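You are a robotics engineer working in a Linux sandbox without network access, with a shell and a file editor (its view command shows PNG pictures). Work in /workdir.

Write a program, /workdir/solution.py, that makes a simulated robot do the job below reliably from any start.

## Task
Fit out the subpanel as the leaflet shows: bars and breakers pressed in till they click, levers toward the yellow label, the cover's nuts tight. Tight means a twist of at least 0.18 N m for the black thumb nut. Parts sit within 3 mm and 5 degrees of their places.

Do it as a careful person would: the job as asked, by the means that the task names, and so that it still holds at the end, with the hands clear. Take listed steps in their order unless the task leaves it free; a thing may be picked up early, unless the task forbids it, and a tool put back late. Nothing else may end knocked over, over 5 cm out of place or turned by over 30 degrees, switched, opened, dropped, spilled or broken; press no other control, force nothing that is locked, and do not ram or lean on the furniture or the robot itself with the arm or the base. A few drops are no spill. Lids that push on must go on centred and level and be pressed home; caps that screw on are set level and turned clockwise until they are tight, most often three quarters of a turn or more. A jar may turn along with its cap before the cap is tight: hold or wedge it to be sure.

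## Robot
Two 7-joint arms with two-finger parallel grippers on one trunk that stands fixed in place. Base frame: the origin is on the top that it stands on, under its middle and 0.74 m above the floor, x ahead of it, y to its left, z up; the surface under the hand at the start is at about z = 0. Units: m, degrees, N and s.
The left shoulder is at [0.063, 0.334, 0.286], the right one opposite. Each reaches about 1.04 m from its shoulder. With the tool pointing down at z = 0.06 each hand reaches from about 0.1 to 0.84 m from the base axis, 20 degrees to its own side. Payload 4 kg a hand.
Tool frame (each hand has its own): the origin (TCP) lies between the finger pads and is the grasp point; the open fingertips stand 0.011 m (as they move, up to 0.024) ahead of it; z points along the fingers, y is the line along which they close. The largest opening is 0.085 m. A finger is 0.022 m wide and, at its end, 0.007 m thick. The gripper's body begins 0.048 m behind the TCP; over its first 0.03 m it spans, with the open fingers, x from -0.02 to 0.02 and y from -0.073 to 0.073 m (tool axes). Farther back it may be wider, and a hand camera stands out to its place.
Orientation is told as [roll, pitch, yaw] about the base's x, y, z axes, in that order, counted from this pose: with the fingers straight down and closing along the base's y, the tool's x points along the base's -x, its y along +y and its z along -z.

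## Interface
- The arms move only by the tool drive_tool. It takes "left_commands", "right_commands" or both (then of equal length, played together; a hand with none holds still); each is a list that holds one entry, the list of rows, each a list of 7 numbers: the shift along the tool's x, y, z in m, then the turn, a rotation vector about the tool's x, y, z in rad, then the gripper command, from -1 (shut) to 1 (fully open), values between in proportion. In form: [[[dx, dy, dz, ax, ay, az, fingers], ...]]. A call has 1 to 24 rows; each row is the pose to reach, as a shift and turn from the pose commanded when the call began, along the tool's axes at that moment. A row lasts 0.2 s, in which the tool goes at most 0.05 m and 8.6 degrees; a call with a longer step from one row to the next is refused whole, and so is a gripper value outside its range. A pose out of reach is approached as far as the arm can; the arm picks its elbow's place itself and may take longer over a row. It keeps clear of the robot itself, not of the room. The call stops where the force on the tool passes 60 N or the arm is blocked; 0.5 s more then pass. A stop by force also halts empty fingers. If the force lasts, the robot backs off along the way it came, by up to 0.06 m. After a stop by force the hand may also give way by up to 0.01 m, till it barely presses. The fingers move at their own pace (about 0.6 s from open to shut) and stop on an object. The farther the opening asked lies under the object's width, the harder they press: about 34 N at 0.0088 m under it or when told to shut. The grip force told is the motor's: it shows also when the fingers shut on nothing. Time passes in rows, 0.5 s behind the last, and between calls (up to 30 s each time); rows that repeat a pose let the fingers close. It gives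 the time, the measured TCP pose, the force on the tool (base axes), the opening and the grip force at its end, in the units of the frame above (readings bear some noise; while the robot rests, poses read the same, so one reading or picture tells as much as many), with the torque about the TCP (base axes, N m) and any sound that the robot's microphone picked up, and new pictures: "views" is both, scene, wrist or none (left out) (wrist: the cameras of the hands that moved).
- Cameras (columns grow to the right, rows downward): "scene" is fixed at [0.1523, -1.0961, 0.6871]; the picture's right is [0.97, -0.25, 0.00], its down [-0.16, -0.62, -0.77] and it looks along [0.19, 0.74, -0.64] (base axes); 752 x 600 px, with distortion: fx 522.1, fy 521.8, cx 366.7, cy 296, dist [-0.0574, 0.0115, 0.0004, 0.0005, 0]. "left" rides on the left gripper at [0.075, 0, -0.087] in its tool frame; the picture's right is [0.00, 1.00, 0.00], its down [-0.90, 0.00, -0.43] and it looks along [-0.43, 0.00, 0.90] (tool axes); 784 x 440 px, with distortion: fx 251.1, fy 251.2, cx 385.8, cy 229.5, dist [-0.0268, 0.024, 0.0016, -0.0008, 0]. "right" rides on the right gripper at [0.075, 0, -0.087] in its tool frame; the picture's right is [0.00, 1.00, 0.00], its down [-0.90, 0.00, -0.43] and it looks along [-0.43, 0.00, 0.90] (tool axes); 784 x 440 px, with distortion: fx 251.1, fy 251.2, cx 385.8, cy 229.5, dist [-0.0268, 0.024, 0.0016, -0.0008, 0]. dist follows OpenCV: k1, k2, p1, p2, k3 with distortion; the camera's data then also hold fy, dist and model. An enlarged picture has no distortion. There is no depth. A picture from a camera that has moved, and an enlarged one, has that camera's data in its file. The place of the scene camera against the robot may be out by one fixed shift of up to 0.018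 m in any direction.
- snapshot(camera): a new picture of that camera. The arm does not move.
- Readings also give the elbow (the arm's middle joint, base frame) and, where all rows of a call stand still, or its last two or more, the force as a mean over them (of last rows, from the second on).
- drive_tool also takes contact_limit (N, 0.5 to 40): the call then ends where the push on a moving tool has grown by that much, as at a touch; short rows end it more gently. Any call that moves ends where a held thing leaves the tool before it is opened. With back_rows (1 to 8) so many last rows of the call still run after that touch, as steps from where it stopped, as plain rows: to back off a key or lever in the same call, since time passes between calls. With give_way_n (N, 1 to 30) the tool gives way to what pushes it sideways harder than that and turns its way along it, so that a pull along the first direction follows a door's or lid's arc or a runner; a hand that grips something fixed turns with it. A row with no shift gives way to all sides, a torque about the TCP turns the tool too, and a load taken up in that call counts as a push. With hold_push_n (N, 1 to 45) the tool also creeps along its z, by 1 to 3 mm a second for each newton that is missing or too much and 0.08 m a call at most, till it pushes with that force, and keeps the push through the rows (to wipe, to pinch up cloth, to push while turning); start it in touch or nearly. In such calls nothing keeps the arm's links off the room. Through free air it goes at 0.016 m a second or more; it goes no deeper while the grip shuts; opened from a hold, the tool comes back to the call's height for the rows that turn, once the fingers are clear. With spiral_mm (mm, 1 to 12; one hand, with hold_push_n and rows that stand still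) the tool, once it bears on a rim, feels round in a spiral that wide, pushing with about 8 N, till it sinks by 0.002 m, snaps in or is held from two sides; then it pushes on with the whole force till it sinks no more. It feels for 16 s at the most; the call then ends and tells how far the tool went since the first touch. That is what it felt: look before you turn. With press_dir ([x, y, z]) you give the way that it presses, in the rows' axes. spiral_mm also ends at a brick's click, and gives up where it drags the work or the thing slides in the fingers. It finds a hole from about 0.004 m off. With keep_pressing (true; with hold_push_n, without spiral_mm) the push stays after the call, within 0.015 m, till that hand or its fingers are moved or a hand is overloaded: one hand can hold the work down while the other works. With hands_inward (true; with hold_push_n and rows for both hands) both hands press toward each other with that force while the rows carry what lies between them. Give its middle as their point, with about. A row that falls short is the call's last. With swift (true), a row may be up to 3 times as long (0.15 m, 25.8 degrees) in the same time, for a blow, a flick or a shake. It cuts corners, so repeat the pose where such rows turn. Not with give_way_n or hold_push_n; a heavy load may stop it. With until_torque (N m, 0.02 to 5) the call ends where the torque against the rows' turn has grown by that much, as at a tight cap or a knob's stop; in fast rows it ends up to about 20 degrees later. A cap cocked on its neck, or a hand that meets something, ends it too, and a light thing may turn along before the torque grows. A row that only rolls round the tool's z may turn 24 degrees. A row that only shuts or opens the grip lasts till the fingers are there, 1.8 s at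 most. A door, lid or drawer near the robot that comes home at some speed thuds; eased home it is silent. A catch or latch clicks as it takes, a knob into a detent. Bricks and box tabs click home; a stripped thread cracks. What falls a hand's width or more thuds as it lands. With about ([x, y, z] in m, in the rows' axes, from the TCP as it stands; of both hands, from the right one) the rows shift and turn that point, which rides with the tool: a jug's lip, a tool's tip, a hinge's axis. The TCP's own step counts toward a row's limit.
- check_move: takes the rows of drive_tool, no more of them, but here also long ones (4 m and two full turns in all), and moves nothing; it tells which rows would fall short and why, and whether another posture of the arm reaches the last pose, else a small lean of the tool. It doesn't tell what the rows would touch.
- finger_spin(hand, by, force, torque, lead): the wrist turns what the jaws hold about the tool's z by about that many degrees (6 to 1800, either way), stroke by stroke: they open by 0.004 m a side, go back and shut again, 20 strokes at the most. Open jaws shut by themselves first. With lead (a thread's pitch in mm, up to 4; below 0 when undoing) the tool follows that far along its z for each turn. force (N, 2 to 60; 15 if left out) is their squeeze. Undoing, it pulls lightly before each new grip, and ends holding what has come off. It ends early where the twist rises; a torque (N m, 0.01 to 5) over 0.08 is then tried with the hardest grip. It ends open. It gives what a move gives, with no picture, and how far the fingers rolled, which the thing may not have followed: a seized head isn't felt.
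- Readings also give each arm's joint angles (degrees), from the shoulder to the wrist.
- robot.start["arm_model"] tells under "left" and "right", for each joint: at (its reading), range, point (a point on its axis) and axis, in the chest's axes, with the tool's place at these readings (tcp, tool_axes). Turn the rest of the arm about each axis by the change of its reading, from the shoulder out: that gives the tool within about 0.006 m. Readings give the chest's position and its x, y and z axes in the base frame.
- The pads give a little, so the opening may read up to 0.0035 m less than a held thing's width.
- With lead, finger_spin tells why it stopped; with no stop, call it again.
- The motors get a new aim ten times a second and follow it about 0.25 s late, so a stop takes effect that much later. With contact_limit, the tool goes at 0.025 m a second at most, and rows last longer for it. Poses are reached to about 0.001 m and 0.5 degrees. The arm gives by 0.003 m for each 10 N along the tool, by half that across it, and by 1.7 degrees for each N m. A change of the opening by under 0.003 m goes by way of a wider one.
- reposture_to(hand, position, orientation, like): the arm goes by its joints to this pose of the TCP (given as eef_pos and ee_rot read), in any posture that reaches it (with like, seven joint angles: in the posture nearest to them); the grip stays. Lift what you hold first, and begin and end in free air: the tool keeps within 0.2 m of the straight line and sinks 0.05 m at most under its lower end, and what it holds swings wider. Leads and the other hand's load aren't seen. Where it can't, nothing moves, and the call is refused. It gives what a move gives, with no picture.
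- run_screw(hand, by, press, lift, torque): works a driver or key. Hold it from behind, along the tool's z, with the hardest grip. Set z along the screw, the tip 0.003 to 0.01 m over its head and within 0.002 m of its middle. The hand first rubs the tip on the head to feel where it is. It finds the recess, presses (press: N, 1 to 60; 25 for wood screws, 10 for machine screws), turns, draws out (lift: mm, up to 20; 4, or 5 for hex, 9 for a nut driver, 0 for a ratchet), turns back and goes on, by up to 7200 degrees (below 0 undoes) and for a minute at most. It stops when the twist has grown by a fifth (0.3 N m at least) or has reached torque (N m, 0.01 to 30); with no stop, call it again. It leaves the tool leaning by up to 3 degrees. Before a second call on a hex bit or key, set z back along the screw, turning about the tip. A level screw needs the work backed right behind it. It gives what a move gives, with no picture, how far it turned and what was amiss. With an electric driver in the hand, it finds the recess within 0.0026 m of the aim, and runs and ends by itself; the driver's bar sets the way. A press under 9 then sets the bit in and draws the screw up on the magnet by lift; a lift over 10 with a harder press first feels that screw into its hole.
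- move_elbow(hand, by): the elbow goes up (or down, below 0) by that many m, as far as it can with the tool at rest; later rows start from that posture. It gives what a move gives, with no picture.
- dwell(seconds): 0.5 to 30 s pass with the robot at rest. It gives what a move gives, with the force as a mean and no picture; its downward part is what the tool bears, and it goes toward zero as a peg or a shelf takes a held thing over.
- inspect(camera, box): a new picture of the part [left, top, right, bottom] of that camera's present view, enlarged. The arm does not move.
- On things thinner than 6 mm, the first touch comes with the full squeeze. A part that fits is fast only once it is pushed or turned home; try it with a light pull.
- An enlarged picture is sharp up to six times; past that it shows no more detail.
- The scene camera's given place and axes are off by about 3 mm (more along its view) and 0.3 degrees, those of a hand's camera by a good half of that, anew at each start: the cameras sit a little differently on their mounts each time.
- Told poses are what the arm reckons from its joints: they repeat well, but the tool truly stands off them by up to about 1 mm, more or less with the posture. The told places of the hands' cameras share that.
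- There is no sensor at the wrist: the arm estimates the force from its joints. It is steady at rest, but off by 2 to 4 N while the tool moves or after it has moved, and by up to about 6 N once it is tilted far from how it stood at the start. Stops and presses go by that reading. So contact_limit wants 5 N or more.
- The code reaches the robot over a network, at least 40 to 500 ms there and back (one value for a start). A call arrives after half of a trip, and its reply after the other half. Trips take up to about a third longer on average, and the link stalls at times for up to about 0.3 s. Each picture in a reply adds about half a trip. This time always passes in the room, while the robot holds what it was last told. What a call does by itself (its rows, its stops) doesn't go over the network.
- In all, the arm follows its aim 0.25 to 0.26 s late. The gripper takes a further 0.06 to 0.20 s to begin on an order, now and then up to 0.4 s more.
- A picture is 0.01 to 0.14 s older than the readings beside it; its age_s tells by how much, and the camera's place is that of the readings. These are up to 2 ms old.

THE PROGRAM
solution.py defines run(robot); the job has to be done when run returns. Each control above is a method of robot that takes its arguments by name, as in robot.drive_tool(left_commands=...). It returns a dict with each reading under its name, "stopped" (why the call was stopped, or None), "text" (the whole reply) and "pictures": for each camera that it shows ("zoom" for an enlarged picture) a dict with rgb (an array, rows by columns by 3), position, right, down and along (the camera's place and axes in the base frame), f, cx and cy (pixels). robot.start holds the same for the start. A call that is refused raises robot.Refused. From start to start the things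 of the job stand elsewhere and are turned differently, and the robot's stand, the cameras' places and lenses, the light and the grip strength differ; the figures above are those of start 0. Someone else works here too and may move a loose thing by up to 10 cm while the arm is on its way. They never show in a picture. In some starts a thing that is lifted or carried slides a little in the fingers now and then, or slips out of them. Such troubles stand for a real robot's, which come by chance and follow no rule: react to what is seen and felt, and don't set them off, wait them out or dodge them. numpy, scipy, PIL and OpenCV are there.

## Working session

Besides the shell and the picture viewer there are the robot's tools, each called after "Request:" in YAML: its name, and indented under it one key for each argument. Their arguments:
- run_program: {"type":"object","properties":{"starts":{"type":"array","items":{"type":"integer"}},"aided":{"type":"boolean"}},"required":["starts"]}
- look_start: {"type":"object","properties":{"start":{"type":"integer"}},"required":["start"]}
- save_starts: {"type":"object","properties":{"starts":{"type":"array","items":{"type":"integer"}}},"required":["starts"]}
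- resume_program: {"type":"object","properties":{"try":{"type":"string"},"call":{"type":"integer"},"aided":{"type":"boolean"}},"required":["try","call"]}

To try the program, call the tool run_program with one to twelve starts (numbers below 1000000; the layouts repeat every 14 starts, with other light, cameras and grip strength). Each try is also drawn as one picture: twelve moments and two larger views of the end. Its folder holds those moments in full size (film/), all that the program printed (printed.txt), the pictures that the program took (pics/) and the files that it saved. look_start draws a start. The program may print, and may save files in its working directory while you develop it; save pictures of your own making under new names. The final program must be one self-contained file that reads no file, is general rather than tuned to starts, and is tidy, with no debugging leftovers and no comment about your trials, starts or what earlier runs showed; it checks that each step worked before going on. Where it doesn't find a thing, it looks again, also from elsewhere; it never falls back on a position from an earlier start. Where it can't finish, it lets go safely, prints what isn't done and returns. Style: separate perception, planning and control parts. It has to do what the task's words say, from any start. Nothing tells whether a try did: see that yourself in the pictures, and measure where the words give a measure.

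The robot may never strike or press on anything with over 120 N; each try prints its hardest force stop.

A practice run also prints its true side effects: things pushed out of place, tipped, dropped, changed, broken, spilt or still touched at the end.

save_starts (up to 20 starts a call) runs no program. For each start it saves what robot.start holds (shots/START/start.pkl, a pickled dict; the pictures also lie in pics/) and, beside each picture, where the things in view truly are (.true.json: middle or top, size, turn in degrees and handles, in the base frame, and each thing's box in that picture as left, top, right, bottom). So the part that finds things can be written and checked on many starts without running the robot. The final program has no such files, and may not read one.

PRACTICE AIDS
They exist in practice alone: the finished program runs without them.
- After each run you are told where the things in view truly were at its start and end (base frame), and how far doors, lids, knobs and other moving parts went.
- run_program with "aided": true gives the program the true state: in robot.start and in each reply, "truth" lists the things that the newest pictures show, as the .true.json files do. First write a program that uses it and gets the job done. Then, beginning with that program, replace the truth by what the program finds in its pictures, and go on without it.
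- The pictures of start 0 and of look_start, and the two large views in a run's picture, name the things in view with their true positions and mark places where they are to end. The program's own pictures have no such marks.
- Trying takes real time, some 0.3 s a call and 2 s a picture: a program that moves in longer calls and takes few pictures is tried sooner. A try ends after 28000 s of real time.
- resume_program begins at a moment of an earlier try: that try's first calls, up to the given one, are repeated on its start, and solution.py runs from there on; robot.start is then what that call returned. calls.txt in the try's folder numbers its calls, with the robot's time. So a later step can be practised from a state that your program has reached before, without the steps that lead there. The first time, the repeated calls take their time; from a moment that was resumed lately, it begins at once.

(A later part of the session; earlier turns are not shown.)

```bash
cd /workdir; cat src/40_kin.py src/45_plan.py
```

```text
# ======================================================================================================================
# Planning: the arms' kinematics
# ======================================================================================================================

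class Chain:
    """One arm's joints, from the model that the robot tells at its start. Angles are in radians."""

    WRIST_TO_TCP = 0.31
    MARGINS = np.radians([6, 6, 6, 0, 6, 6, 6])

    def __init__(self, start, side):
        model = start['arm_model'][side]
        chest = frame(start['chest position'], np.array(start['chest axes']).T)
        self.zero = np.radians(model['at'])
        self.low, self.high = np.radians(model['range']).T + np.array([self.MARGINS, -self.MARGINS])
        self.low[3], self.high[3] = self.low[3] + math.radians(8), self.high[3] - math.radians(1)
        self.points, self.axes = carry(chest, model['point']), unit(np.array(model['axis']) @ chest[:3, :3].T)
        self.tool = chest @ frame(model['tcp'], Rotation.from_matrix(np.array(model['tool_axes']).T).as_matrix())
        self.cross = np.array([np.cross(np.eye(3), axis) for axis in self.axes])
        self.foot = self.points[0, :2]

    def forward(self, joints):
        """The tool's pose, and a point on each joint's axis with that axis."""
        change = (joints - self.zero)[:, None, None]
        turns = np.eye(3) + np.sin(change) * self.cross + (1 - np.cos(change)) * (self.cross @ self.cross)
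        axes, offset = np.eye(3), np.zeros(3)
        points, directions = np.empty((7, 3)), np.empty((7, 3))
        for i in range(7):
            points[i], directions[i] = axes @ self.points[i] + offset, axes @ self.axes[i]
            axes = axes @ turns[i]
            offset = points[i] - axes @ self.points[i]
        return frame(offset, axes) @ self.tool, points, directions

    def swing(self, joints):
        """The first joint's angle that points the arm at where its wrist is in this posture."""
        x, y = self.forward(joints)[1][5, :2] - self.foot
        return math.atan2(y, x) * np.sign(self.axes[0, 2])

    def solve(self, pose, near=None, leeway=0.0):
        """Joint angles for a tool pose with the elbow straight up, or None. A leeway (m) loosens the joints' limits."""
        wrist = pose[:3, 3] - self.WRIST_TO_TCP * pose[:3, 2] - self.points[1]
        if not 0.22 - leeway < np.linalg.norm(wrist) < 0.75 + leeway:
            return None
        if near is None:
            joints = np.radians([0.0, 25, 0, 90, 0, 65, 0])
            joints[0] = math.atan2(wrist[1], wrist[0]) * np.sign(self.axes[0, 2])
            tool, _, directions = self.forward(joints)
            spin = tool[:3, :3].T @ pose[:3, :3]
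            joints[6] = math.atan2(spin[1, 0] - spin[0, 1], spin[0, 0] + spin[1, 1]) * np.sign(directions[6] @ tool[:3, 2])
        else:
            joints = near.copy()
        free = [0, 1, 3, 4, 5, 6]
        for _ in range(25):
            tool, points, directions = self.forward(joints)
            error = np.r_[pose[:3, 3] - tool[:3, 3], 0.3 * cv2.Rodrigues(pose[:3, :3] @ tool[:3, :3].T)[0][:, 0]]
            if np.abs(error).max() < 0.3 * MM:
                if near is None:
                    joints = (joints + np.pi) % (2 * np.pi) - np.pi
                return joints if (np.minimum(joints - self.low, self.high - joints) > -2 * leeway).all() else None
            slopes = np.vstack([np.cross(directions, tool[:3, 3] - points).T, 0.3 * directions.T])[:, free]
            step = slopes.T @ np.linalg.solve(slopes @ slopes.T + 1e-4 * np.eye(6), error)
            joints[free] += step / max(1, np.abs(step).max() / 0.5)
        return None

    def links(self, joints):
        """Balls that cover the column, upper arm, forearm and wrist: their centres, radii, and which link each is of."""
        tool, points, _ = self.forward(joints)
        corners = [np.r_[self.foot, 0.02], points[1], points[3], points[5], tool[:3, 3] - 0.15 * tool[:3, 2]]
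        centres = np.vstack([np.linspace(a, b, 12) for a, b in itertools.pairwise(corners)])
        return centres, np.repeat([0.047, 0.055, 0.048, 0.043], 12), np.repeat(range(4), 12)



# ======================================================================================================================
# Planning: room, routes and grips
# ======================================================================================================================

TRAVEL_HEIGHT = 0.13
# How much wider than a part the fingers open to take it (the first that there is room for), and to let it go.
SLACKS, RELEASE = (12 * MM, 8 * MM, 5 * MM), 8 * MM
LEEWAY = 6 * MM
# How far a loose part may stand from where it was seen in the survey.
LOOSE_DOUBT = 3 * MM
FITTING_LEANS = (0, 7.5, 15, 22.5)
# The mast's pole between the arms, as balls.
POLE = (np.linspace((0, 0, 0.1), (-0.12, 0, 0.8), 30), np.full(30, 0.024))

# A part's pose in the tool's frame, its width between the pads, the tool's lean, and whether the hold serves for fitting.
Hold = collections.namedtuple('Hold', 'pose width cost lean fits')
# The posture from which a hand can come straight down to a pose with its fingers so far open, and a cost for tightness.
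Access = collections.namedtuple('Access', 'joints opening cost')
# One trip of a part: to a `seat` in the housing's frame, or else to a `place` on the table.
Transfer = collections.namedtuple('Transfer', 'cost arm part hold seat place')
Pick = collections.namedtuple('Pick', 'cost arm hold joints')
WayIn = collections.namedtuple('WayIn', 'arm hold seat access')
# Strokes that turn a nut clockwise by `arc` degrees from the yaw `first` in its seat; `joints` is the posture above that.
Strokes = collections.namedtuple('Strokes', 'cost arm hold first arc joints')
View = collections.namedtuple('View', 'arm joints yaw offset')


def cheapest(options):
    return min(options, key=lambda option: option.cost, default=None)


def travel(postures):
    """About how many seconds the arm needs to pass through the postures."""
    return sum(0.8 + math.degrees(np.abs(b - a).max()) / 20 for a, b in itertools.pairwise(postures))


def yaw_gap(a, b):
    return abs((a - b + 180) % 360 - 180)


def hold_for(grip, lean, less=0.0):
    """The hold with the tool leaning about the line along which the fingers close, and drawn back by `less`."""
    tool = frame(grip.centre) @ grip.facing @ turn('y', lean) @ frame(axes=TOOL_DOWN)
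    return Hold(inverse(tool @ shift(z=grip.bite - less - fingertip(grip.width))), grip.width, abs(lean) / 5 + less / MM, abs(lean), False)


@functools.cache
def holds_of(kind):
    """All the ways to hold a part, the plainest first."""
    holds = []
    for (number, grip), lean in itertools.product(enumerate(kind.grips + kind.spare_grips), np.arange(-135, 136, 7.5)):
        spare, corner = number >= len(kind.grips), 9 * MM * np.abs([math.sin(math.radians(lean)), math.cos(math.radians(lean))]).min()
        fits = not spare and abs(lean) in FITTING_LEANS
        for less in np.arange(0, min(grip.bite + corner, 10 * MM) + 0.01 * MM, 2.5 * MM):
            hold = hold_for(grip, lean, less)
            points = hand_points(inverse(hold.pose), grip.width + 4 * MM)
            if kind.shape.gap(points[np.linalg.norm(points - kind.shape.middle, axis=1) < kind.shape.radius + 0.02]).min() > 0.9 * MM:
                holds += [hold._replace(pose=turn('z', flip) @ hold.pose, cost=hold.cost + spare, fits=fits) for flip in (0, 180)]
                fits = False
    return sorted(holds, key=lambda hold: hold.cost)


def from_above(pose, hold):
    """Whether the hand comes from above, with its fingers side by side, to hold a part that is so posed."""
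    up = hold.pose[:3, :3] @ pose[2, :3]
    return up[2] < -0.56 and abs(up[1]) < 0.2


def ball_gap(points, centres, radii):
    """Each point's distance from the nearest ball."""
    return (cdist(points, centres) - radii).min(1)


@functools.cache
def gripper_points(opening_mm):
    """Points along the gripper's edges, and the corners of its fingertips."""
    sides = [side * (opening_mm / 2 + thickness) * MM for side in (-1, 1) for thickness in (0, 7)]
    return np.vstack([gripper_shape(opening_mm).points, *itertools.product((-11 * MM, 11 * MM), sides, [fingertip(opening_mm * MM)])])


def hand_points(tool, opening, load=None):
    """Points on the gripper, and on the load (a shape and its pose in the tool's frame)."""
    points = gripper_points(round(opening / MM))
    return carry(tool, points if load is None else np.vstack([points, carry(load[1], load[0].points)]))


def raised(tool, opening, load=None):
    """The pose straight above at which the hand and its load pass over everything."""
    return shift(z=max(0.0, TRAVEL_HEIGHT - hand_points(tool, opening, load)[:, 2].min())) @ tool


class Planner:
    """Finds postures, routes and grips that keep clear of the things and of the robot itself.

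    A margin is the room that is left beyond what is wanted; it is below zero where things come too close.
    """

    def __init__(self, table, arms):
        self.table, self.arms, self.failed_grasps = table, arms, []
        self.parking = {arm: arm.chain.solve(pointing_down(0.17, arm.outward * 0.67, 0.30, -60 * arm.outward)) for arm in arms}

    def other(self, arm):
        return self.arms[1 - self.arms.index(arm)]

    def gaps(self, points, without=(), floor=0.0):
        """Each point's distance from the floor's level and the things, as far as it is under 6 cm."""
        gaps = np.minimum(points[:, 2] - floor, 0.06)
        for thing in self.table.things(without):
            local = carry(inverse(thing.pose), points)
            near = (np.abs(local - thing.shape.middle) < thing.shape.size / 2 + 0.06).all(1)
            if near.any():
                gaps[near] = np.minimum(gaps[near], thing.shape.gap(local[near]) - (LOOSE_DOUBT if thing.kind else 0))
        return gaps

    def arm_margin(self, arm, joints, points, other_joints, without=()):
        """The margin of the links and the given points of the hand to the robot, and of the links to the things."""
        centres, radii, link = arm.chain.links(joints)
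        other = self.other(arm).chain
        hand = carry(other.forward(other_joints)[0], [(0, 0, -0.02), (0, 0, -0.09), (0.06, 0, -0.12)])
        balls = [np.concatenate(v) for v in zip(other.links(other_joints), (hand, np.full(3, 0.075)), POLE)]
        moving = link > 0
        return min(ball_gap(points[::3], *balls).min() - 0.015,
                   ball_gap(points[::3], centres[link < 2], radii[link < 2]).min() - 0.012,
                   (ball_gap(centres[moving], *balls) - radii[moving]).min() - 0.015,
                   (self.gaps(centres[moving], without) - radii[moving]).min() + 0.01)

    def travel_margin(self, arm, joints, opening, load=None, other_joints=None):
        """The margin of a posture that the arm passes through on its travels."""
        points = hand_points(arm.chain.forward(joints)[0], opening, load)
        return min(points[:, 2].min() - (TRAVEL_HEIGHT - 0.015), self.gaps(points[::3]).min() - 0.015,
                   self.arm_margin(arm, joints, points, self.other(arm).joints if other_joints is None else other_joints))

    def route(self, arm, goal, load=None):
        """Postures that lead from the present one to the goal, each within a short swing of the one before."""
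        def drawn_in(swing, roll, height):
            joints = arm.chain.solve(pointing_down(*arm.chain.foot + (0.33, 0), height, 0) @ turn('z', 180))
            return np.r_[arm.chain.swing(swing), joints[1:6], roll[6]]

        def margin(joints):
            return self.travel_margin(arm, joints, arm.width, load)

        def keeps(postures, least):
            return all(margin(a + share * (b - a)) > least for a, b in itertools.pairwise(postures)
                       for share in np.linspace(0, 1, 2 + int(np.abs(b - a).max() / 0.08))[1:])

        start, ways = arm.joints, [[]]
        for height in (0.25, 0.36):
            first, last = drawn_in(start, start, height), drawn_in(goal, goal, height)
            ways += [[(first + last) / 2], [first], [last], [first, last],
                     [first, drawn_in(start, goal, height), last], [first, drawn_in(goal, start, height), last]]
        backed = [self.backed_off(arm, joints) for joints in (start, goal)]
        ways += [[*before, *way, *after] for way in ways for before, after in (([backed[0]], []), ([], [backed[1]]), ([backed[0]], [backed[1]]))]
        ways.sort(key=lambda way: travel([start, *way, goal]))
        at_ends = min(0, margin(start), margin(goal))
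        for least, way in itertools.product((at_ends - 2 * MM, at_ends - 8 * MM), ways):
            if keeps([start, *way, goal], least):
                return [p for a, b in itertools.pairwise([start, *way, goal])
                        for p in np.linspace(a, b, 2 + int(abs(arm.chain.swing(b) - arm.chain.swing(a)) / 1.2))[1:]]
        raise Trouble(f'the {arm.side} arm has no free way')

    @staticmethod
    def backed_off(arm, joints):
        """A posture near this one with the hand higher and farther from the robot."""
        tool = arm.chain.forward(joints)[0]
        inward = unit(np.r_[arm.chain.foot - tool[:2, 3], 0]) * (np.linalg.norm(arm.chain.foot - tool[:2, 3]) > 0.5)
        posture = arm.chain.solve(frame((0.08, 0, 0.04) + 0.08 * inward) @ tool, joints)
        return joints if posture is None else posture

    def start_cost(self, arm, joints):
        """About how long it takes to clear the other arm away, calibrate this one and bring it into a posture."""
        other = self.other(arm)
        clearing = 0 if self.is_parked(other) else travel([other.joints, self.parking[other]]) + 5
        return clearing + 15 * (not arm.calibrated) + travel([arm.joints, joints])

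    def is_parked(self, arm):
        return distance(arm.pose, arm.chain.forward(self.parking[arm])[0]) < 0.02

    def views(self, arms, point, offsets, height):
        """Postures from which a hand's camera looks down on a point that lies one of the offsets ahead of it."""
        for arm, yaw, offset in itertools.product(arms, range(0, 360, 15), offsets):
            tool = standing(*point[:2], height, yaw) @ pointing_down(CAMERA_ON_TOOL[0, 3] - offset, 0, 0, 0)
            joints = arm.chain.solve(tool)
            if joints is not None and self.travel_margin(arm, joints, FULL_OPENING, None, self.parking[self.other(arm)]) > 0.01:
                yield View(arm, joints, yaw, offset)

    def search_view(self, point, earlier):
        """A view of the point, from another side than the earlier ones."""
        def cost(view):
            novelty = min([90, *(yaw_gap(view.yaw, v.yaw) for v in earlier)])
            return self.start_cost(view.arm, view.joints) + 100 * view.offset - novelty / 3
        return min(self.views(self.arms, point, (0.07, 0.17), 0.26), key=cost, default=None)

    def housing_views(self, arm):
        """Three views of the housing from far apart, if possible facing its long walls."""
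        housing = self.table.housing.pose

        def merit(views):
            apart = min(yaw_gap(a.yaw, b.yaw) for a, b in itertools.combinations(views, 2))
            walls = sum(any(v.offset > 0.15 and yaw_gap(v.yaw, yaw_of(housing) + side) < 25 for v in views) for side in (90, -90))
            return min(apart, 80) + 40 * walls - travel([arm.joints, *(v.joints for v in views)])

        views = sorted(self.views([arm], housing[:3, 3], (0.1, 0.2), 0.24), key=lambda v: v.joints[6])
        triples = [*itertools.combinations(views, 3), *itertools.combinations(views[::-1], 3)]
        if not triples:
            raise Trouble(f'the {arm.side} hand cannot look at the housing')
        return max(triples, key=merit)

    def access(self, arm, pose, hold, part, slacks=(RELEASE,), leeway=0.0):
        """How the arm gets down to the part in this hold, were the part at this pose; None if it cannot.

        With a leeway, a plan that was made before is kept although the margins have shrunk a little.
        """
        tool, load, without = pose @ inverse(hold.pose), (part.shape, hold.pose), [part]
        if (joints := arm.chain.solve(tool, leeway=leeway)) is None:
            return None
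        floor = min(carry(pose, part.shape.points)[:, 2].min(), 4 * MM)

        def clearance(slack):
            points = hand_points(tool, min(hold.width + slack, FULL_OPENING))
            return min(self.gaps(points, without, floor).min(), slack / 2)

        slack = max(slacks, key=clearance)
        opening, gap = min(hold.width + slack, FULL_OPENING), clearance(slack)
        if gap < 1.2 * MM - leeway / 8:
            return None
        top, margin, at_limit = raised(tool, opening, load), np.inf, np.inf
        for share in (0, 0.5, 1):
            tool_there = blend(tool, top, share)
            if (joints := arm.chain.solve(tool_there, joints, leeway)) is None:
                return None
            points = hand_points(tool_there, opening, load)
            margin = min(margin, self.arm_margin(arm, joints, points, self.parking[self.other(arm)], without))
            at_limit = min(at_limit, np.degrees(np.minimum(joints - arm.chain.low, arm.chain.high - joints)).min())
            if margin < -leeway:
                return None
        cost = 2 * max(0, slacks[0] / 2 - gap) / MM + 0.5 * max(0, 14 - hand_points(tool, opening)[:, 2].min() / MM)
        cost += 0.5 * max(0, 10 - at_limit) + max(0, 12 - margin / MM)
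        cost += 25 * sum(distance(tool, t) < 0.006 and angle_between(tool, t) < 20 for t in self.failed_grasps)
        return Access(joints, opening, cost)

    def ways_in(self, part, seat):
        """The ways to bring a part into the seat. The tool leans only as far as it must to have room."""
        ways, known = [], {}
        for lean in FITTING_LEANS:
            holds = [hold for hold in holds_of(part.kind) if hold.fits and hold.lean == lean]
            for arm, hold, degrees in itertools.product(self.arms, holds, part.kind.turns):
                turned = seat @ turn('z', degrees)
                key = arm, (np.round(turned @ inverse(hold.pose), 3) + 0.0).tobytes()
                if key not in known:
                    known[key] = self.access(arm, self.table.housing.pose @ turned, hold, part)
                if known[key]:
                    ways.append(WayIn(arm, hold, turned, known[key]))
            if any(way.access.cost < 7 for way in ways):
                break
        return ways

    def fitting(self, part, pose, ways):
        """The best trip straight into the seat by one of these ways, for a part at this pose; or None."""
        transfers = []
        for _, group in itertools.groupby(ways if tilt_of(pose) < 15 else (), lambda way: (way.arm, id(way.hold))):
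            group = list(group)
            if pick := self.access(group[0].arm, pose, group[0].hold, part, SLACKS):
                for arm, hold, seat, put in group:
                    cost = self.start_cost(arm, pick.joints) + travel([pick.joints, put.joints]) + pick.cost + 2 * put.cost
                    transfers.append(Transfer(cost + hold.cost, arm, part, hold, seat, None))
        return cheapest(transfers)

    def strokes(self, seat):
        """The best strokes for running a nut down at this seat, or None. The tool leans only where it has no room to roll."""
        nut, options = Thing(NUT.shape, self.table.housing.pose @ seat, NUT), []
        for size in FITTING_LEANS:
            for arm, lean in itertools.product(self.arms, {size, -size}):
                hold = hold_for(NUT.grips[0], lean)
                free = [self.access(arm, nut.pose @ turn('z', -15 * i), hold, nut, SLACKS[:1]) for i in range(24)] * 2
                for first, count in itertools.product(range(24), range(4, 14)):
                    arc = free[first:first + count]
                    if all(arc) and np.abs(np.diff([access.joints for access in arc], axis=0)).max() < 1:
                        cost = self.start_cost(arm, arc[0].joints) + 4 * max(access.cost for access in arc) + 600 / (count - 1) + 5 * size
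                        options.append(Strokes(cost, arm, hold, -15 * first, 15 * (count - 1), arc[0].joints))
            if options and cheapest(options).cost < 100:
                break
        return cheapest(options)

    def free_spots(self, part, seat):
        """Spots on the bare table, the handiest for this part and its seat first."""
        room = self.table.room[self.table.room[:, 2] > part.shape.size[:2].min() / 2 + 0.02]
        room = room[self.gaps(np.c_[room[:, :2], np.full(len(room), 0.07)], [part]) > 0.035]
        from_feet = cdist(room[:, :2], [arm.chain.foot for arm in self.arms]).min(1)
        goal = carry(self.table.housing.pose, seat[:3, 3])
        cost = np.linalg.norm(room[:, :2] - goal[:2], axis=1) + 0.5 * np.linalg.norm(room[:, :2] - part.middle[:2], axis=1)
        cost += 5 * np.maximum(0, 0.25 - from_feet) - 4 * np.minimum(room[:, 2], 0.07)
        spots = []
        for spot in room[np.argsort(cost), :2]:
            if all(np.linalg.norm(spot - other) > 0.05 for other in spots):
                spots.append(spot)
        return spots[:25]

    def fits_on_table(self, part, pose):
        points = carry(pose, part.shape.points[::5])
        room = self.table.room[cdist(points[:, :2], self.table.room[:, :2]).argmin(1), 2]
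        gaps = [shape.gap(carry(inverse(at), points)).min() for shape, at in self.table.bodies([part])]
        return room.min() > 0.014 and min(gaps) > 0.025

    def places(self, part, seat, rest):
        """Poses on the table in which the part can be laid, a list for each spot."""
        for spot in self.free_spots(part, seat):
            poses = [standing(*spot, 0, yaw) @ rest for yaw in range(0, 360, 30)]
            yield [pose for pose in poses if self.fits_on_table(part, pose)]

    def setting_down(self, part, picks, places, onward):
        """The best trip with one of the picks to one of the places. `onward` tells the cost of going on from a place."""
        transfers = []
        for poses in places:
            puts = [Transfer(pick.cost + travel([pick.joints, put.joints]) + put.cost, pick.arm, part, pick.hold, None, pose)
                    for pose, pick in itertools.product(poses, picks)
                    if (put := self.access(pick.arm, pose, pick.hold, part))]
            options = {id(put.place): put for put in sorted(puts, key=lambda put: -put.cost)}
            for put in sorted(options.values(), key=lambda put: put.cost)[:6]:
                if following := onward(put.place):
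                    transfers.append(put._replace(cost=put.cost + following.cost))
            if len(transfers) > 5:
                break
        return cheapest(transfers)

    def picks(self, part, pose, rest, count):
        """The best few ways to take up a part at this pose so that it can be laid down in the given rest."""
        picks = []
        for hold in holds_of(part.kind):
            if len(picks) >= count and 2 * hold.cost > sorted(pick.cost for pick in picks)[count - 1]:
                break
            laid = hand_points(rest @ inverse(hold.pose), hold.width + RELEASE) if from_above(pose, hold) and from_above(rest, hold) else None
            for arm in self.arms if laid is not None and laid[:, 2].min() > 1.5 * MM else ():
                if access := self.access(arm, pose, hold, part, SLACKS):
                    cost = 2 * hold.cost + access.cost + 0.5 * self.start_cost(arm, access.joints)
                    picks.append(Pick(cost, arm, hold, access.joints))
        picks.sort(key=lambda pick: pick.cost)
        return picks[:count] + [pick for pick in picks[count:] if pick.arm is not picks[0].arm][:1]

    def relay(self, part, seat, ways):
        """A trip to a better place on the table, for a part that lies too near an arm's foot, too far off or tumbled."""
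        def onward(rest, place):
            if tilt_of(rest) == 0:
                return self.fitting(part, place, ways)
            return cheapest(pick for better in part.kind.better_rests(rest) for pick in self.picks(part, place, better, 1))

        lying = part.kind.rest_of(part.pose)
        for rest in [*part.kind.better_rests(lying), lying]:
            picks = self.picks(part, part.pose, rest, 3)
            if picks and (transfer := self.setting_down(part, picks, self.places(part, seat, rest), functools.partial(onward, rest))):
                return transfer
        return None

    def transfer(self, kind, seat):
        """The next trip that brings a part of this kind to the seat, or nearer to it."""
        parts = sorted((part for part in self.table.parts if part.kind is kind), key=lambda part: tilt_of(part.pose))
        ways = self.ways_in(parts[0], seat) if parts else []
        direct = cheapest(filter(None, (self.fitting(part, part.pose, ways) for part in parts)))
        return direct or next(filter(None, (self.relay(part, seat, ways) for part in parts if ways)), None)

    def laying_aside(self, arm, part, hold, seat):
        """Where an arm can lay down the part that it holds, or None."""
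        pick = Pick(0, arm, hold, arm.joints)
        for rest in part.kind.rests:
            if from_above(rest, hold) and (transfer := self.setting_down(part, [pick], self.places(part, seat, rest), lambda _: pick)):
                return transfer.place
        return None
```

```bash
cd /workdir; cat src/60_arm.py src/30_find.py
```

```text
# ======================================================================================================================
# Control: one arm
# ======================================================================================================================

class Link:
    """The line to the robot. It keeps the last readings, and whether the last sound was that of a catch taking."""

    def __init__(self, robot):
        self.robot, self.readings, self.clicked = robot, dict(robot.start), False

    def call(self, control, **arguments):
        try:
            reply = getattr(self.robot, control)(**arguments)
        except self.robot.Refused as refusal:
            raise Trouble(f'{control} was refused: {refusal}') from None
        for sound in re.findall('snap|click|pop', str(reply.get('heard'))):
            self.clicked = sound != 'pop'
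        self.readings.update(reply)
        return reply


class Arm:
    """Moves one hand by poses in the base frame and takes its camera's pictures."""

    def __init__(self, link, side):
        self.link, self.side, self.outward = link, side, 1 if side == 'left' else -1
        self.chain = Chain(link.readings, side)
        self.aim, self.opening, self.stopped = self.pose, FULL_OPENING, None
        self.camera_fix, self.calibrated = np.zeros(6), False
        lens = link.readings['pictures'][side]
        self.focal, self.centre = lens['f'], np.array([lens['cx'], lens['cy']])
        self.picture_size = np.array(lens['rgb'].shape[1::-1])

    def reading(self, name):
        return np.array(self.link.readings[f'{self.side}_{name}'], float)

    @property
    def pose(self):
        return frame(self.reading('eef_pos'), Rotation.from_euler('xyz', self.reading('ee_rot'), degrees=True).as_matrix() @ TOOL_DOWN)

    @property
    def joints(self):
        return np.radians(self.reading('joint angles'))

    @property
    def width(self):
        return float(self.reading('gripper_width'))

    def command(self, control, goal, **arguments):
        """Make a call that should end at the goal. Returns whether it got there without a stop."""
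        self.stopped = self.link.call(control, **arguments)['stopped']
        self.aim = self.pose if self.stopped or goal is None else goal
        return not self.stopped

    def rows(self, poses, openings):
        rows = []
        for pose, opening in zip(poses, openings):
            step, fingers = inverse(self.aim) @ pose, float(np.clip(2 * opening / FULL_OPENING - 1, -1, 1))
            rows.append([*step[:3, 3].tolist(), *rotation_vector(step[:3, :3]).tolist(), fingers])
        return {f'{self.side}_commands': [rows]}

    def follow(self, poses, **options):
        """Drive through the poses, one to a row. Returns whether the last one was commanded without a stop."""
        parts = (poses[first:first + 24] for first in range(0, len(poses), 24))
        return all(self.command('drive_tool', part[-1], views='none', **self.rows(part, [self.opening] * 24), **options) for part in parts)

    def steps(self, waypoints, step, rest=0):
        """Rows along the waypoints, none longer than `step` or 7.5 degrees, easing in and out."""
        poses = [self.aim, *waypoints]
        lengths = [max(distance(a, b) / step, angle_between(a, b) / 7.5, 1e-6) for a, b in itertools.pairwise(poses)]
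        marks = np.r_[0, np.cumsum(lengths)]
        sizes = np.ones(math.ceil(marks[-1] - 1e-3) or 1)
        if len(sizes) > 2:
            sizes = np.r_[0.35, 0.7, sizes[2:], 0.65, 0.3]
        rows = []
        for mark in np.cumsum(sizes) / sizes.sum() * marks[-1]:
            i = min(np.searchsorted(marks, mark, 'right') - 1, len(lengths) - 1)
            rows.append(blend(poses[i], poses[i + 1], min(1.0, (mark - marks[i]) / lengths[i])))
        return rows + rows[-1:] * rest

    def move(self, *waypoints, step=0.044, rest=0, **options):
        return self.follow(self.steps(waypoints, step, rest), **options)

    def settle(self, target):
        """Go to a pose nearby in free air and take out what error remains."""
        self.move(target, step=0.02, rest=1)
        for _ in range(2):
            if distance(self.pose, target) < 0.3 * MM and angle_between(self.pose, target) < 0.25:
                break
            self.aim = self.pose
            self.follow([target] * 2)

    def lower(self, depth, force):
        """Go straight down slowly until the push has grown by the force. Returns whether it did."""
        return not self.move(shift(z=-depth) @ self.aim, step=1.8 * MM, contact_limit=force)

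    def reposture(self, joints):
        pose = self.chain.forward(joints)[0]
        angles = Rotation.from_matrix(pose[:3, :3] @ TOOL_DOWN).as_euler('xyz', degrees=True)
        return self.command('reposture_to', pose, hand=self.side, position=pose[:3, 3].tolist(), orientation=angles.tolist(),
                            like=np.degrees(joints).tolist())

    def set_fingers(self, opening):
        self.opening = min(opening, FULL_OPENING)
        self.follow([self.aim])

    def stroke(self, poses, squeeze, torque):
        """From beside the first pose: shut the fingers to `squeeze` there, and turn through the other poses.

        Returns whether the twist grew by the torque on the way.
        """
        self.aim, openings = self.pose, [self.opening] + [squeeze] * len(poses)
        self.opening, poses = squeeze, [poses[0], *poses][:24]
        if self.command('drive_tool', poses[-1], views='none', until_torque=torque, **self.rows(poses, openings)):
            return False
        if 'torque' not in self.stopped:
            raise Trouble(f'the {self.side} hand was stopped: {self.stopped}')
        return True

    def look(self, points, margin=0.0):
        """An enlarged picture that holds these points and a margin around them."""
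        local = carry(inverse(self.pose @ CAMERA_ON_TOOL), np.atleast_2d(points))
        depth = np.maximum(local[:, 2:], 0.02)
        pixels, border = self.centre + self.focal * local[:, :2] / depth, self.focal * margin / depth + 4
        low, high = (np.clip(v, 0, self.picture_size) for v in ((pixels - border).min(0), (pixels + border).max(0)))
        size = self.picture_size * max(((high - low) / self.picture_size).max(), 1 / 6)
        corner = np.clip((low + high - size) / 2, 0, self.picture_size - size)
        return self.picture(corner, size)

    def look_around(self, share):
        """A picture of a share of the camera's view, on the side away from the fingers."""
        return self.picture(np.array([self.picture_size[0] * (1 - share) / 2, 0]), self.picture_size * share)

    def picture(self, corner, size):
        reply = self.link.call('inspect', camera=self.side, box=[int(round(v)) for v in (*corner, *(corner + size))])
        return Picture(reply['pictures']['zoom'], self.camera_fix, self.pose, self.width)


# ======================================================================================================================
# Perception: finding the things
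# ======================================================================================================================

LEAST_SCORE = 0.42


class TopView:
    """The table from straight above, sharp at one level, pieced together from pictures."""

    CELL = 0.003

    def __init__(self, pictures, level, x=(-0.06, 0.72), y=(-0.9, 0.9)):
        self.pictures = pictures
        self.points = np.stack(np.broadcast_arrays(np.arange(*x, self.CELL)[None], np.arange(*y, self.CELL)[:, None], level), -1)
        self.pixels = [p.project(self.points) for p in pictures]
        slant = np.stack([np.where(p.holds(pixels) & (sample(p.shown([]).astype(np.uint8), pixels) == 0),
                                   np.linalg.norm(self.points - p.eye, axis=2) / (p.eye[2] - level), np.inf)
                          for p, pixels in zip(pictures, self.pixels)])
        self.source, self.seen = slant.argmin(0), slant.min(0) < 2

    def of(self, feature):
        """The map of a feature, which is a function of a picture."""
        layers = np.stack([sample(feature(p), pixels) for p, pixels in zip(self.pictures, self.pixels)])
        return np.take_along_axis(layers, self.source[None], 0)[0]

    def slabs(self, feature, length, width, yaws=range(0, 180, 4), flanks=((0, 1), (0, -1), (1, 0), (-1, 0)), without=()):
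        """Poses of the rectangles in which a feature stands most clearly higher than on their flanks."""
        seen = self.seen & (self.of(lambda p: p.shown(without).astype(np.uint8)) == 0)
        layers = np.dstack([self.of(feature) * seen, seen]).astype(np.float32)
        side = int(math.hypot(*seen.shape))
        cells, rim = np.maximum(np.round((np.array([length, width]) - 0.004) / self.CELL), 1).astype(int), 4
        found = []
        for yaw in yaws:
            warp = cv2.getRotationMatrix2D((seen.shape[1] / 2, seen.shape[0] / 2), yaw, 1)
            warp[:, 2] += (side - np.array(seen.shape[::-1])) / 2
            turned = cv2.warpAffine(layers, warp, (side, side))

            def mean(size, least_seen):
                total = cv2.blur(turned, tuple(size.tolist()))
                return np.where(total[..., 1] > least_seen, total[..., 0] / np.maximum(total[..., 1], 0.01), np.nan)

            around = [mean(np.array([rim, cells[1]]), 0.2), mean(np.array([cells[0], rim]), 0.2)]
            inside, steps = mean(cells, 0.6), []
            for flank in flanks:
                offset = np.array(flank) * ((cells + rim) // 2 + 2)
                steps.append(inside - np.roll(around[abs(flank[1])], -offset[::-1], (0, 1)))
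            steps = np.clip(np.nan_to_num(steps), -0.1, 0.8)
            score = cv2.blur((steps.min(0) + steps.mean(0)).astype(np.float32), (3, 3))
            for _ in range(3):
                _, best, _, peak = cv2.minMaxLoc(score)
                cv2.circle(score, peak, 15, -1, -1)
                x, y = cv2.invertAffineTransform(warp) @ (*peak, 1) * self.CELL + self.points[0, 0, :2]
                found.append((best, standing(x, y, 0, yaw)))
        poses = []
        for _, pose in sorted(found, key=lambda f: -f[0]):
            if all(distance(pose, p) > 0.03 for p in poses):
                poses.append(pose)
        return poses[:4]


def paleness(picture):
    return np.clip(picture.coolness, 0, 0.5)


def darkness(picture):
    return -np.log(picture.smooth[..., 2] + np.float32(25))


def best_views(pictures, point, count):
    """The pictures that show the point from most nearly above."""
    showing = [p for p in pictures if p.holds(p.project(point), 12)]
    return sorted(showing, key=lambda p: np.linalg.norm((p.eye - point)[:2]))[:count]


def settle_on(pictures, shape, guesses, others=(), reach=10, turn_reach=6):
    """The best fit near any of the guesses for something that rests on the table or on a tray."""
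    grid = twists(x=(reach, 2), y=(reach, 2), rz=(turn_reach, min(turn_reach, math.degrees(0.002 / shape.radius))))
    fits = sorted((vote(pictures, shape, guess, grid, others) for guess in guesses), key=lambda f: -f.score)
    fits = [refine(pictures, shape, fit.pose, spreads(4, 4, 1.5, 0.1, 0.1, 6), others) for fit in fits[:2]]
    return max(fits, key=lambda f: f.score, default=Fit(np.eye(4), 0.0))


def find_large(pictures, shape, guesses):
    """The best fit in the two nearest views; as two cameras need not agree, it is judged in each view alone."""
    fits = [settle_on(best_views(pictures, guess[:3, 3], 2), shape, [guess], reach=16, turn_reach=4) for guess in guesses]
    best = max(fits, key=lambda f: f.score)
    alone = [settle_on([picture], shape, [best.pose], turn_reach=1) for picture in best_views(pictures, best.pose[:3, 3], 2)]
    return Fit(best.pose, max([best.score, sum(fit.score for fit in alone) / 2]))


def find_housing(pictures, shape=HOUSING):
    """By its grey box or its dark row of slots. Which way round it stands is left open."""
    guesses = TopView(pictures, 0.06).slabs(paleness, 0.31, 0.194) + TopView(pictures, 0.034).slabs(darkness, 0.2115, 0.086)
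    if shape is not HOUSING:
        guesses += [guess @ turn('z', 180) for guess in guesses]
    return find_large(pictures, shape, guesses)


def label_evidence(pictures, pose):
    """Above zero where the yellow label is on the front wall of the housing so posed, below where it is on the back."""
    evidence = 0.0
    for side in (1, -1):
        points = carry(pose, np.array([(x, -97.3 * side, z) for x in range(-40, 41, 5) for z in range(38, 56, 3)]) * MM)
        shares = []
        for picture in pictures:
            pixels, facing = picture.project(points), -side * unit(picture.eye - points.mean(0)) @ pose[:3, 1]
            if facing > 0.15 and picture.holds(pixels).all():
                column, row = np.round(pixels).astype(int).T
                if not picture.shown([])[row, column].any():
                    red, green, blue = picture.logs[:, row, column]
                    shares.append(np.mean((green - blue > 0.65) & (red - green < 0.6 * (green - blue))))
        evidence += side * (max(shares, default=0.3) - 0.3)
    return evidence


def find_leaflet(pictures, known):
    """By the pale strip along its lower edge."""
    view = TopView(pictures, 0.008, x=(0.42, 0.67), y=(-0.6, 0.6))
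    strip = view.slabs(paleness, 0.42, 0.02, range(-114, -64, 2), ((0, -1),), known)[0]
    pose = leaflet_pose(*carry(strip, (0, -0.007, 0))[:2], yaw_of(strip))
    return Fit(pose, settle_on(pictures, LEAFLET, [pose], known, reach=14, turn_reach=3).score)


def colour_agreement(picture, kind, pose, others):
    """How well the black and the telling colour of a part, so posed, match those in the picture."""
    pixels_per_mm = picture.focal[0] * MM / np.linalg.norm(picture.eye - pose[:3, 3])
    corners, step = picture.project(carry(pose, kind.shape.corners)), max(1, round(1.2 * pixels_per_mm))
    low, high = (np.clip(v, 0, picture.size - 1).astype(int) for v in (corners.min(0) - 4 * step, corners.max(0) + 4 * step))
    column, row = np.meshgrid(*(np.arange(a, b + 1, step) for a, b in zip(low, high)))
    rays = picture.rays(np.stack([column, row], -1))
    depth, material = (v.reshape(row.shape) for v in cast([(kind.shape, pose)], picture.eye, rays))
    other_depth = cast([*others, *picture.hand], picture.eye, rays)[0].reshape(row.shape)
    counted = np.isinf(other_depth) | (depth < other_depth)
    agreement = []
    for colour in {kind.mark, 'black'} & {MATERIALS[m] for m in kind.shape.material} & set(picture.colours):
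        expected, found = (material == MATERIALS.index(colour)) & counted, picture.colours[colour][row, column] & counted
        possible = np.isfinite(depth) if colour == 'pale' else expected
        shares = [(a & (cv2.dilate(b.astype(np.uint8), None) > 0)).sum() / (a.sum() + 5) for a, b in ((expected, found), (found, possible))]
        agreement.append(np.prod(shares))
    return float(np.mean(agreement))


def judged(picture, kind, fit, others):
    return Thing(kind.shape, fit.pose, kind, fit.score ** 0.65 * colour_agreement(picture, kind, fit.pose, others) ** 0.35)


def in_plain_view(picture, point, others):
    clear = cast([*others, *picture.hand], picture.eye, unit(point - picture.eye)[None])[0][0] > np.linalg.norm(point - picture.eye)
    return clear and picture.holds(picture.project(point), 25)


def seen_again(picture, part, others):
    """The part as another picture shows it near its place."""
    return judged(picture, part.kind, settle_on([picture], part.shape, [part.pose], others), others)


def part_on_ray(picture, kind, pixel, rests, others, level=0.002):
    """The best fit of a part that has a patch of its telling colour at this pixel."""
    found = []
    for rest in rests:
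        span = 360 // len(kind.turns) if abs(rest[2, 2]) > 0.99 else 360
        guesses = []
        for patch, yaw in itertools.product(kind.patches, range(0, span, 20)):
            pose = standing(0, 0, level, yaw) @ rest
            centre = carry(pose, patch)
            guesses.append(shift(*(picture.on_level(pixel, centre[2])[0] - centre)) @ pose)
        fit = settle_on([picture], kind.shape, guesses, others, reach=min(12, kind.shape.radius / MM / 4), turn_reach=10)
        found.append(judged(picture, kind, fit, others))
    return max(found, key=lambda t: t.score)


def blobs(picture, colour, others):
    """The middles of the patches of a colour that have a part's size and that no known thing explains."""
    pixels_per_mm = picture.focal[0] * MM / (picture.eye[2] - 0.03)
    mask = (picture.colours[colour] & ~picture.shown(others)).astype(np.uint8)
    size = cv2.getStructuringElement(cv2.MORPH_ELLIPSE, (round(6 * pixels_per_mm) | 1,) * 2)
    mask = cv2.morphologyEx(mask, cv2.MORPH_OPEN if colour == 'black' else cv2.MORPH_CLOSE, size)
    least, most = {'black': (200, 3000), 'green': (35, 6000)}.get(colour, (150, 6000))
    for contour in cv2.findContours(mask, cv2.RETR_EXTERNAL, cv2.CHAIN_APPROX_SIMPLE)[0]:
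        moments = cv2.moments(cv2.convexHull(contour))
        if moments['m00'] > 0:
            pixel = np.array([moments['m10'], moments['m01']]) / moments['m00']
            spot = picture.on_level(pixel, 0.03)[0]
            area = moments['m00'] * (((spot - picture.eye) @ picture.pose[:3, 2]) / picture.focal[0] / MM) ** 2
            if least < area < most and picture.holds(pixel, 8):
                yield pixel


def find_parts(pictures, wanted, table):
    """The wanted parts (a list of kinds) that show in the pictures besides the things known."""
    found, known = [], table.bodies()

    def keep(candidates):
        for part in sorted(candidates, key=lambda t: -t.score):
            alone = all(t.shape.gap(carry(inverse(t.pose), [part.middle]))[0] > 0.008 for t in found)
            if part.score > LEAST_SCORE and alone and sum(t.kind is part.kind for t in found) < wanted.count(part.kind):
                found.append(part)
                known.append((part.shape, part.pose))

    def explained(picture, pixel, candidates):
        bodies = [(t.shape, t.pose) for t in candidates if t.score > 0.8]
        return np.isfinite(cast(bodies, picture.eye, picture.rays(pixel))[0][0])

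    if COVER in wanted:
        guesses = TopView(pictures, 0.007, y=table.span).slabs(darkness, 0.207, 0.052, without=known)
        fit = find_large(pictures, COVER.shape, [shift(z=0.003) @ guess for guess in guesses])
        keep([Thing(COVER.shape, fit.pose, COVER, fit.score)])
    for colour in ('green', 'blue', 'red', 'yellow', 'black', 'pale'):
        kinds = [kind for kind in dict.fromkeys(wanted) if kind.mark == colour]
        if not kinds:
            continue
        if colour == 'pale':
            hiding = [body for body in known if body[0] is not COVER.shape]
            slabs = TopView(pictures, 0.018, y=table.span).slabs(paleness, 0.106, 0.014, range(0, 180, 6), without=hiding)
            seeds = [(p, p.project(spot)) for spot in (s[:3, 3] + 0.018 * UP for s in slabs) for p in best_views(pictures, spot, 2)]
        else:
            seeds = [(p, pixel) for p in pictures for pixel in blobs(p, colour, known) if table.holds(p.on_level(pixel, 0.03)[0])]
        candidates = []
        for picture, pixel in sorted(seeds, key=lambda seed: seed[0].rays(seed[1])[0, 2]):
            if not explained(picture, pixel, candidates):
                parts = [part_on_ray(picture, kind, pixel, kind.rests[:1], known) for kind in kinds]
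                if 0.25 < max(t.score for t in parts) < 0.8:
                    tumbled = max((part_on_ray(picture, kind, pixel, kind.rests[1:], known) for kind in kinds), key=lambda t: t.score)
                    tumbled.score -= 0.08
                    parts.append(tumbled)
                candidates.append(max(parts, key=lambda t: t.score))
        keep(candidates)
    return found


def find_span(pictures):
    """Where the table ends to the right and to the left: between these ends the rows of the top view are bright."""
    view = TopView(pictures, 0.0, x=(0.12, 0.54))
    y, profile = view.points[:, 0, 1], np.percentile(view.of(lambda p: p.smooth[..., 1]), 88, axis=1)
    bright = np.clip(profile / np.median(profile[np.abs(y) < 0.25]) - 0.62, -0.15, 0.15) * (view.seen.mean(1) > 0.7)
    middle = max(y[np.abs(y) < 0.35], key=lambda middle: bright[np.abs(y - middle) < TABLE_WIDTH / 2].sum())
    return middle - TABLE_WIDTH / 2, middle + TABLE_WIDTH / 2


def find_room(pictures, table):
    """Places on the bare wood, or under loose parts: x, y and how far the wood reaches around each."""
    view = TopView(pictures, 0.0, x=(0.05, 0.62), y=table.span)
    wood = cv2.medianBlur((np.abs(view.of(lambda p: p.coolness) - 0.03) < 0.26).astype(np.uint8), 9) > 0
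    vacant = view.of(lambda p: p.shown([(t.shape, t.pose) for t in table.parts if t.kind is not COVER]).astype(np.uint8)) > 0
    room = cv2.distanceTransform(np.pad((wood | vacant) & view.seen, 1).astype(np.uint8), cv2.DIST_L2, 5)[1:-1, 1:-1]
    return np.dstack([view.points[..., :2], room * view.CELL])[::3, ::3].reshape(-1, 3)
```

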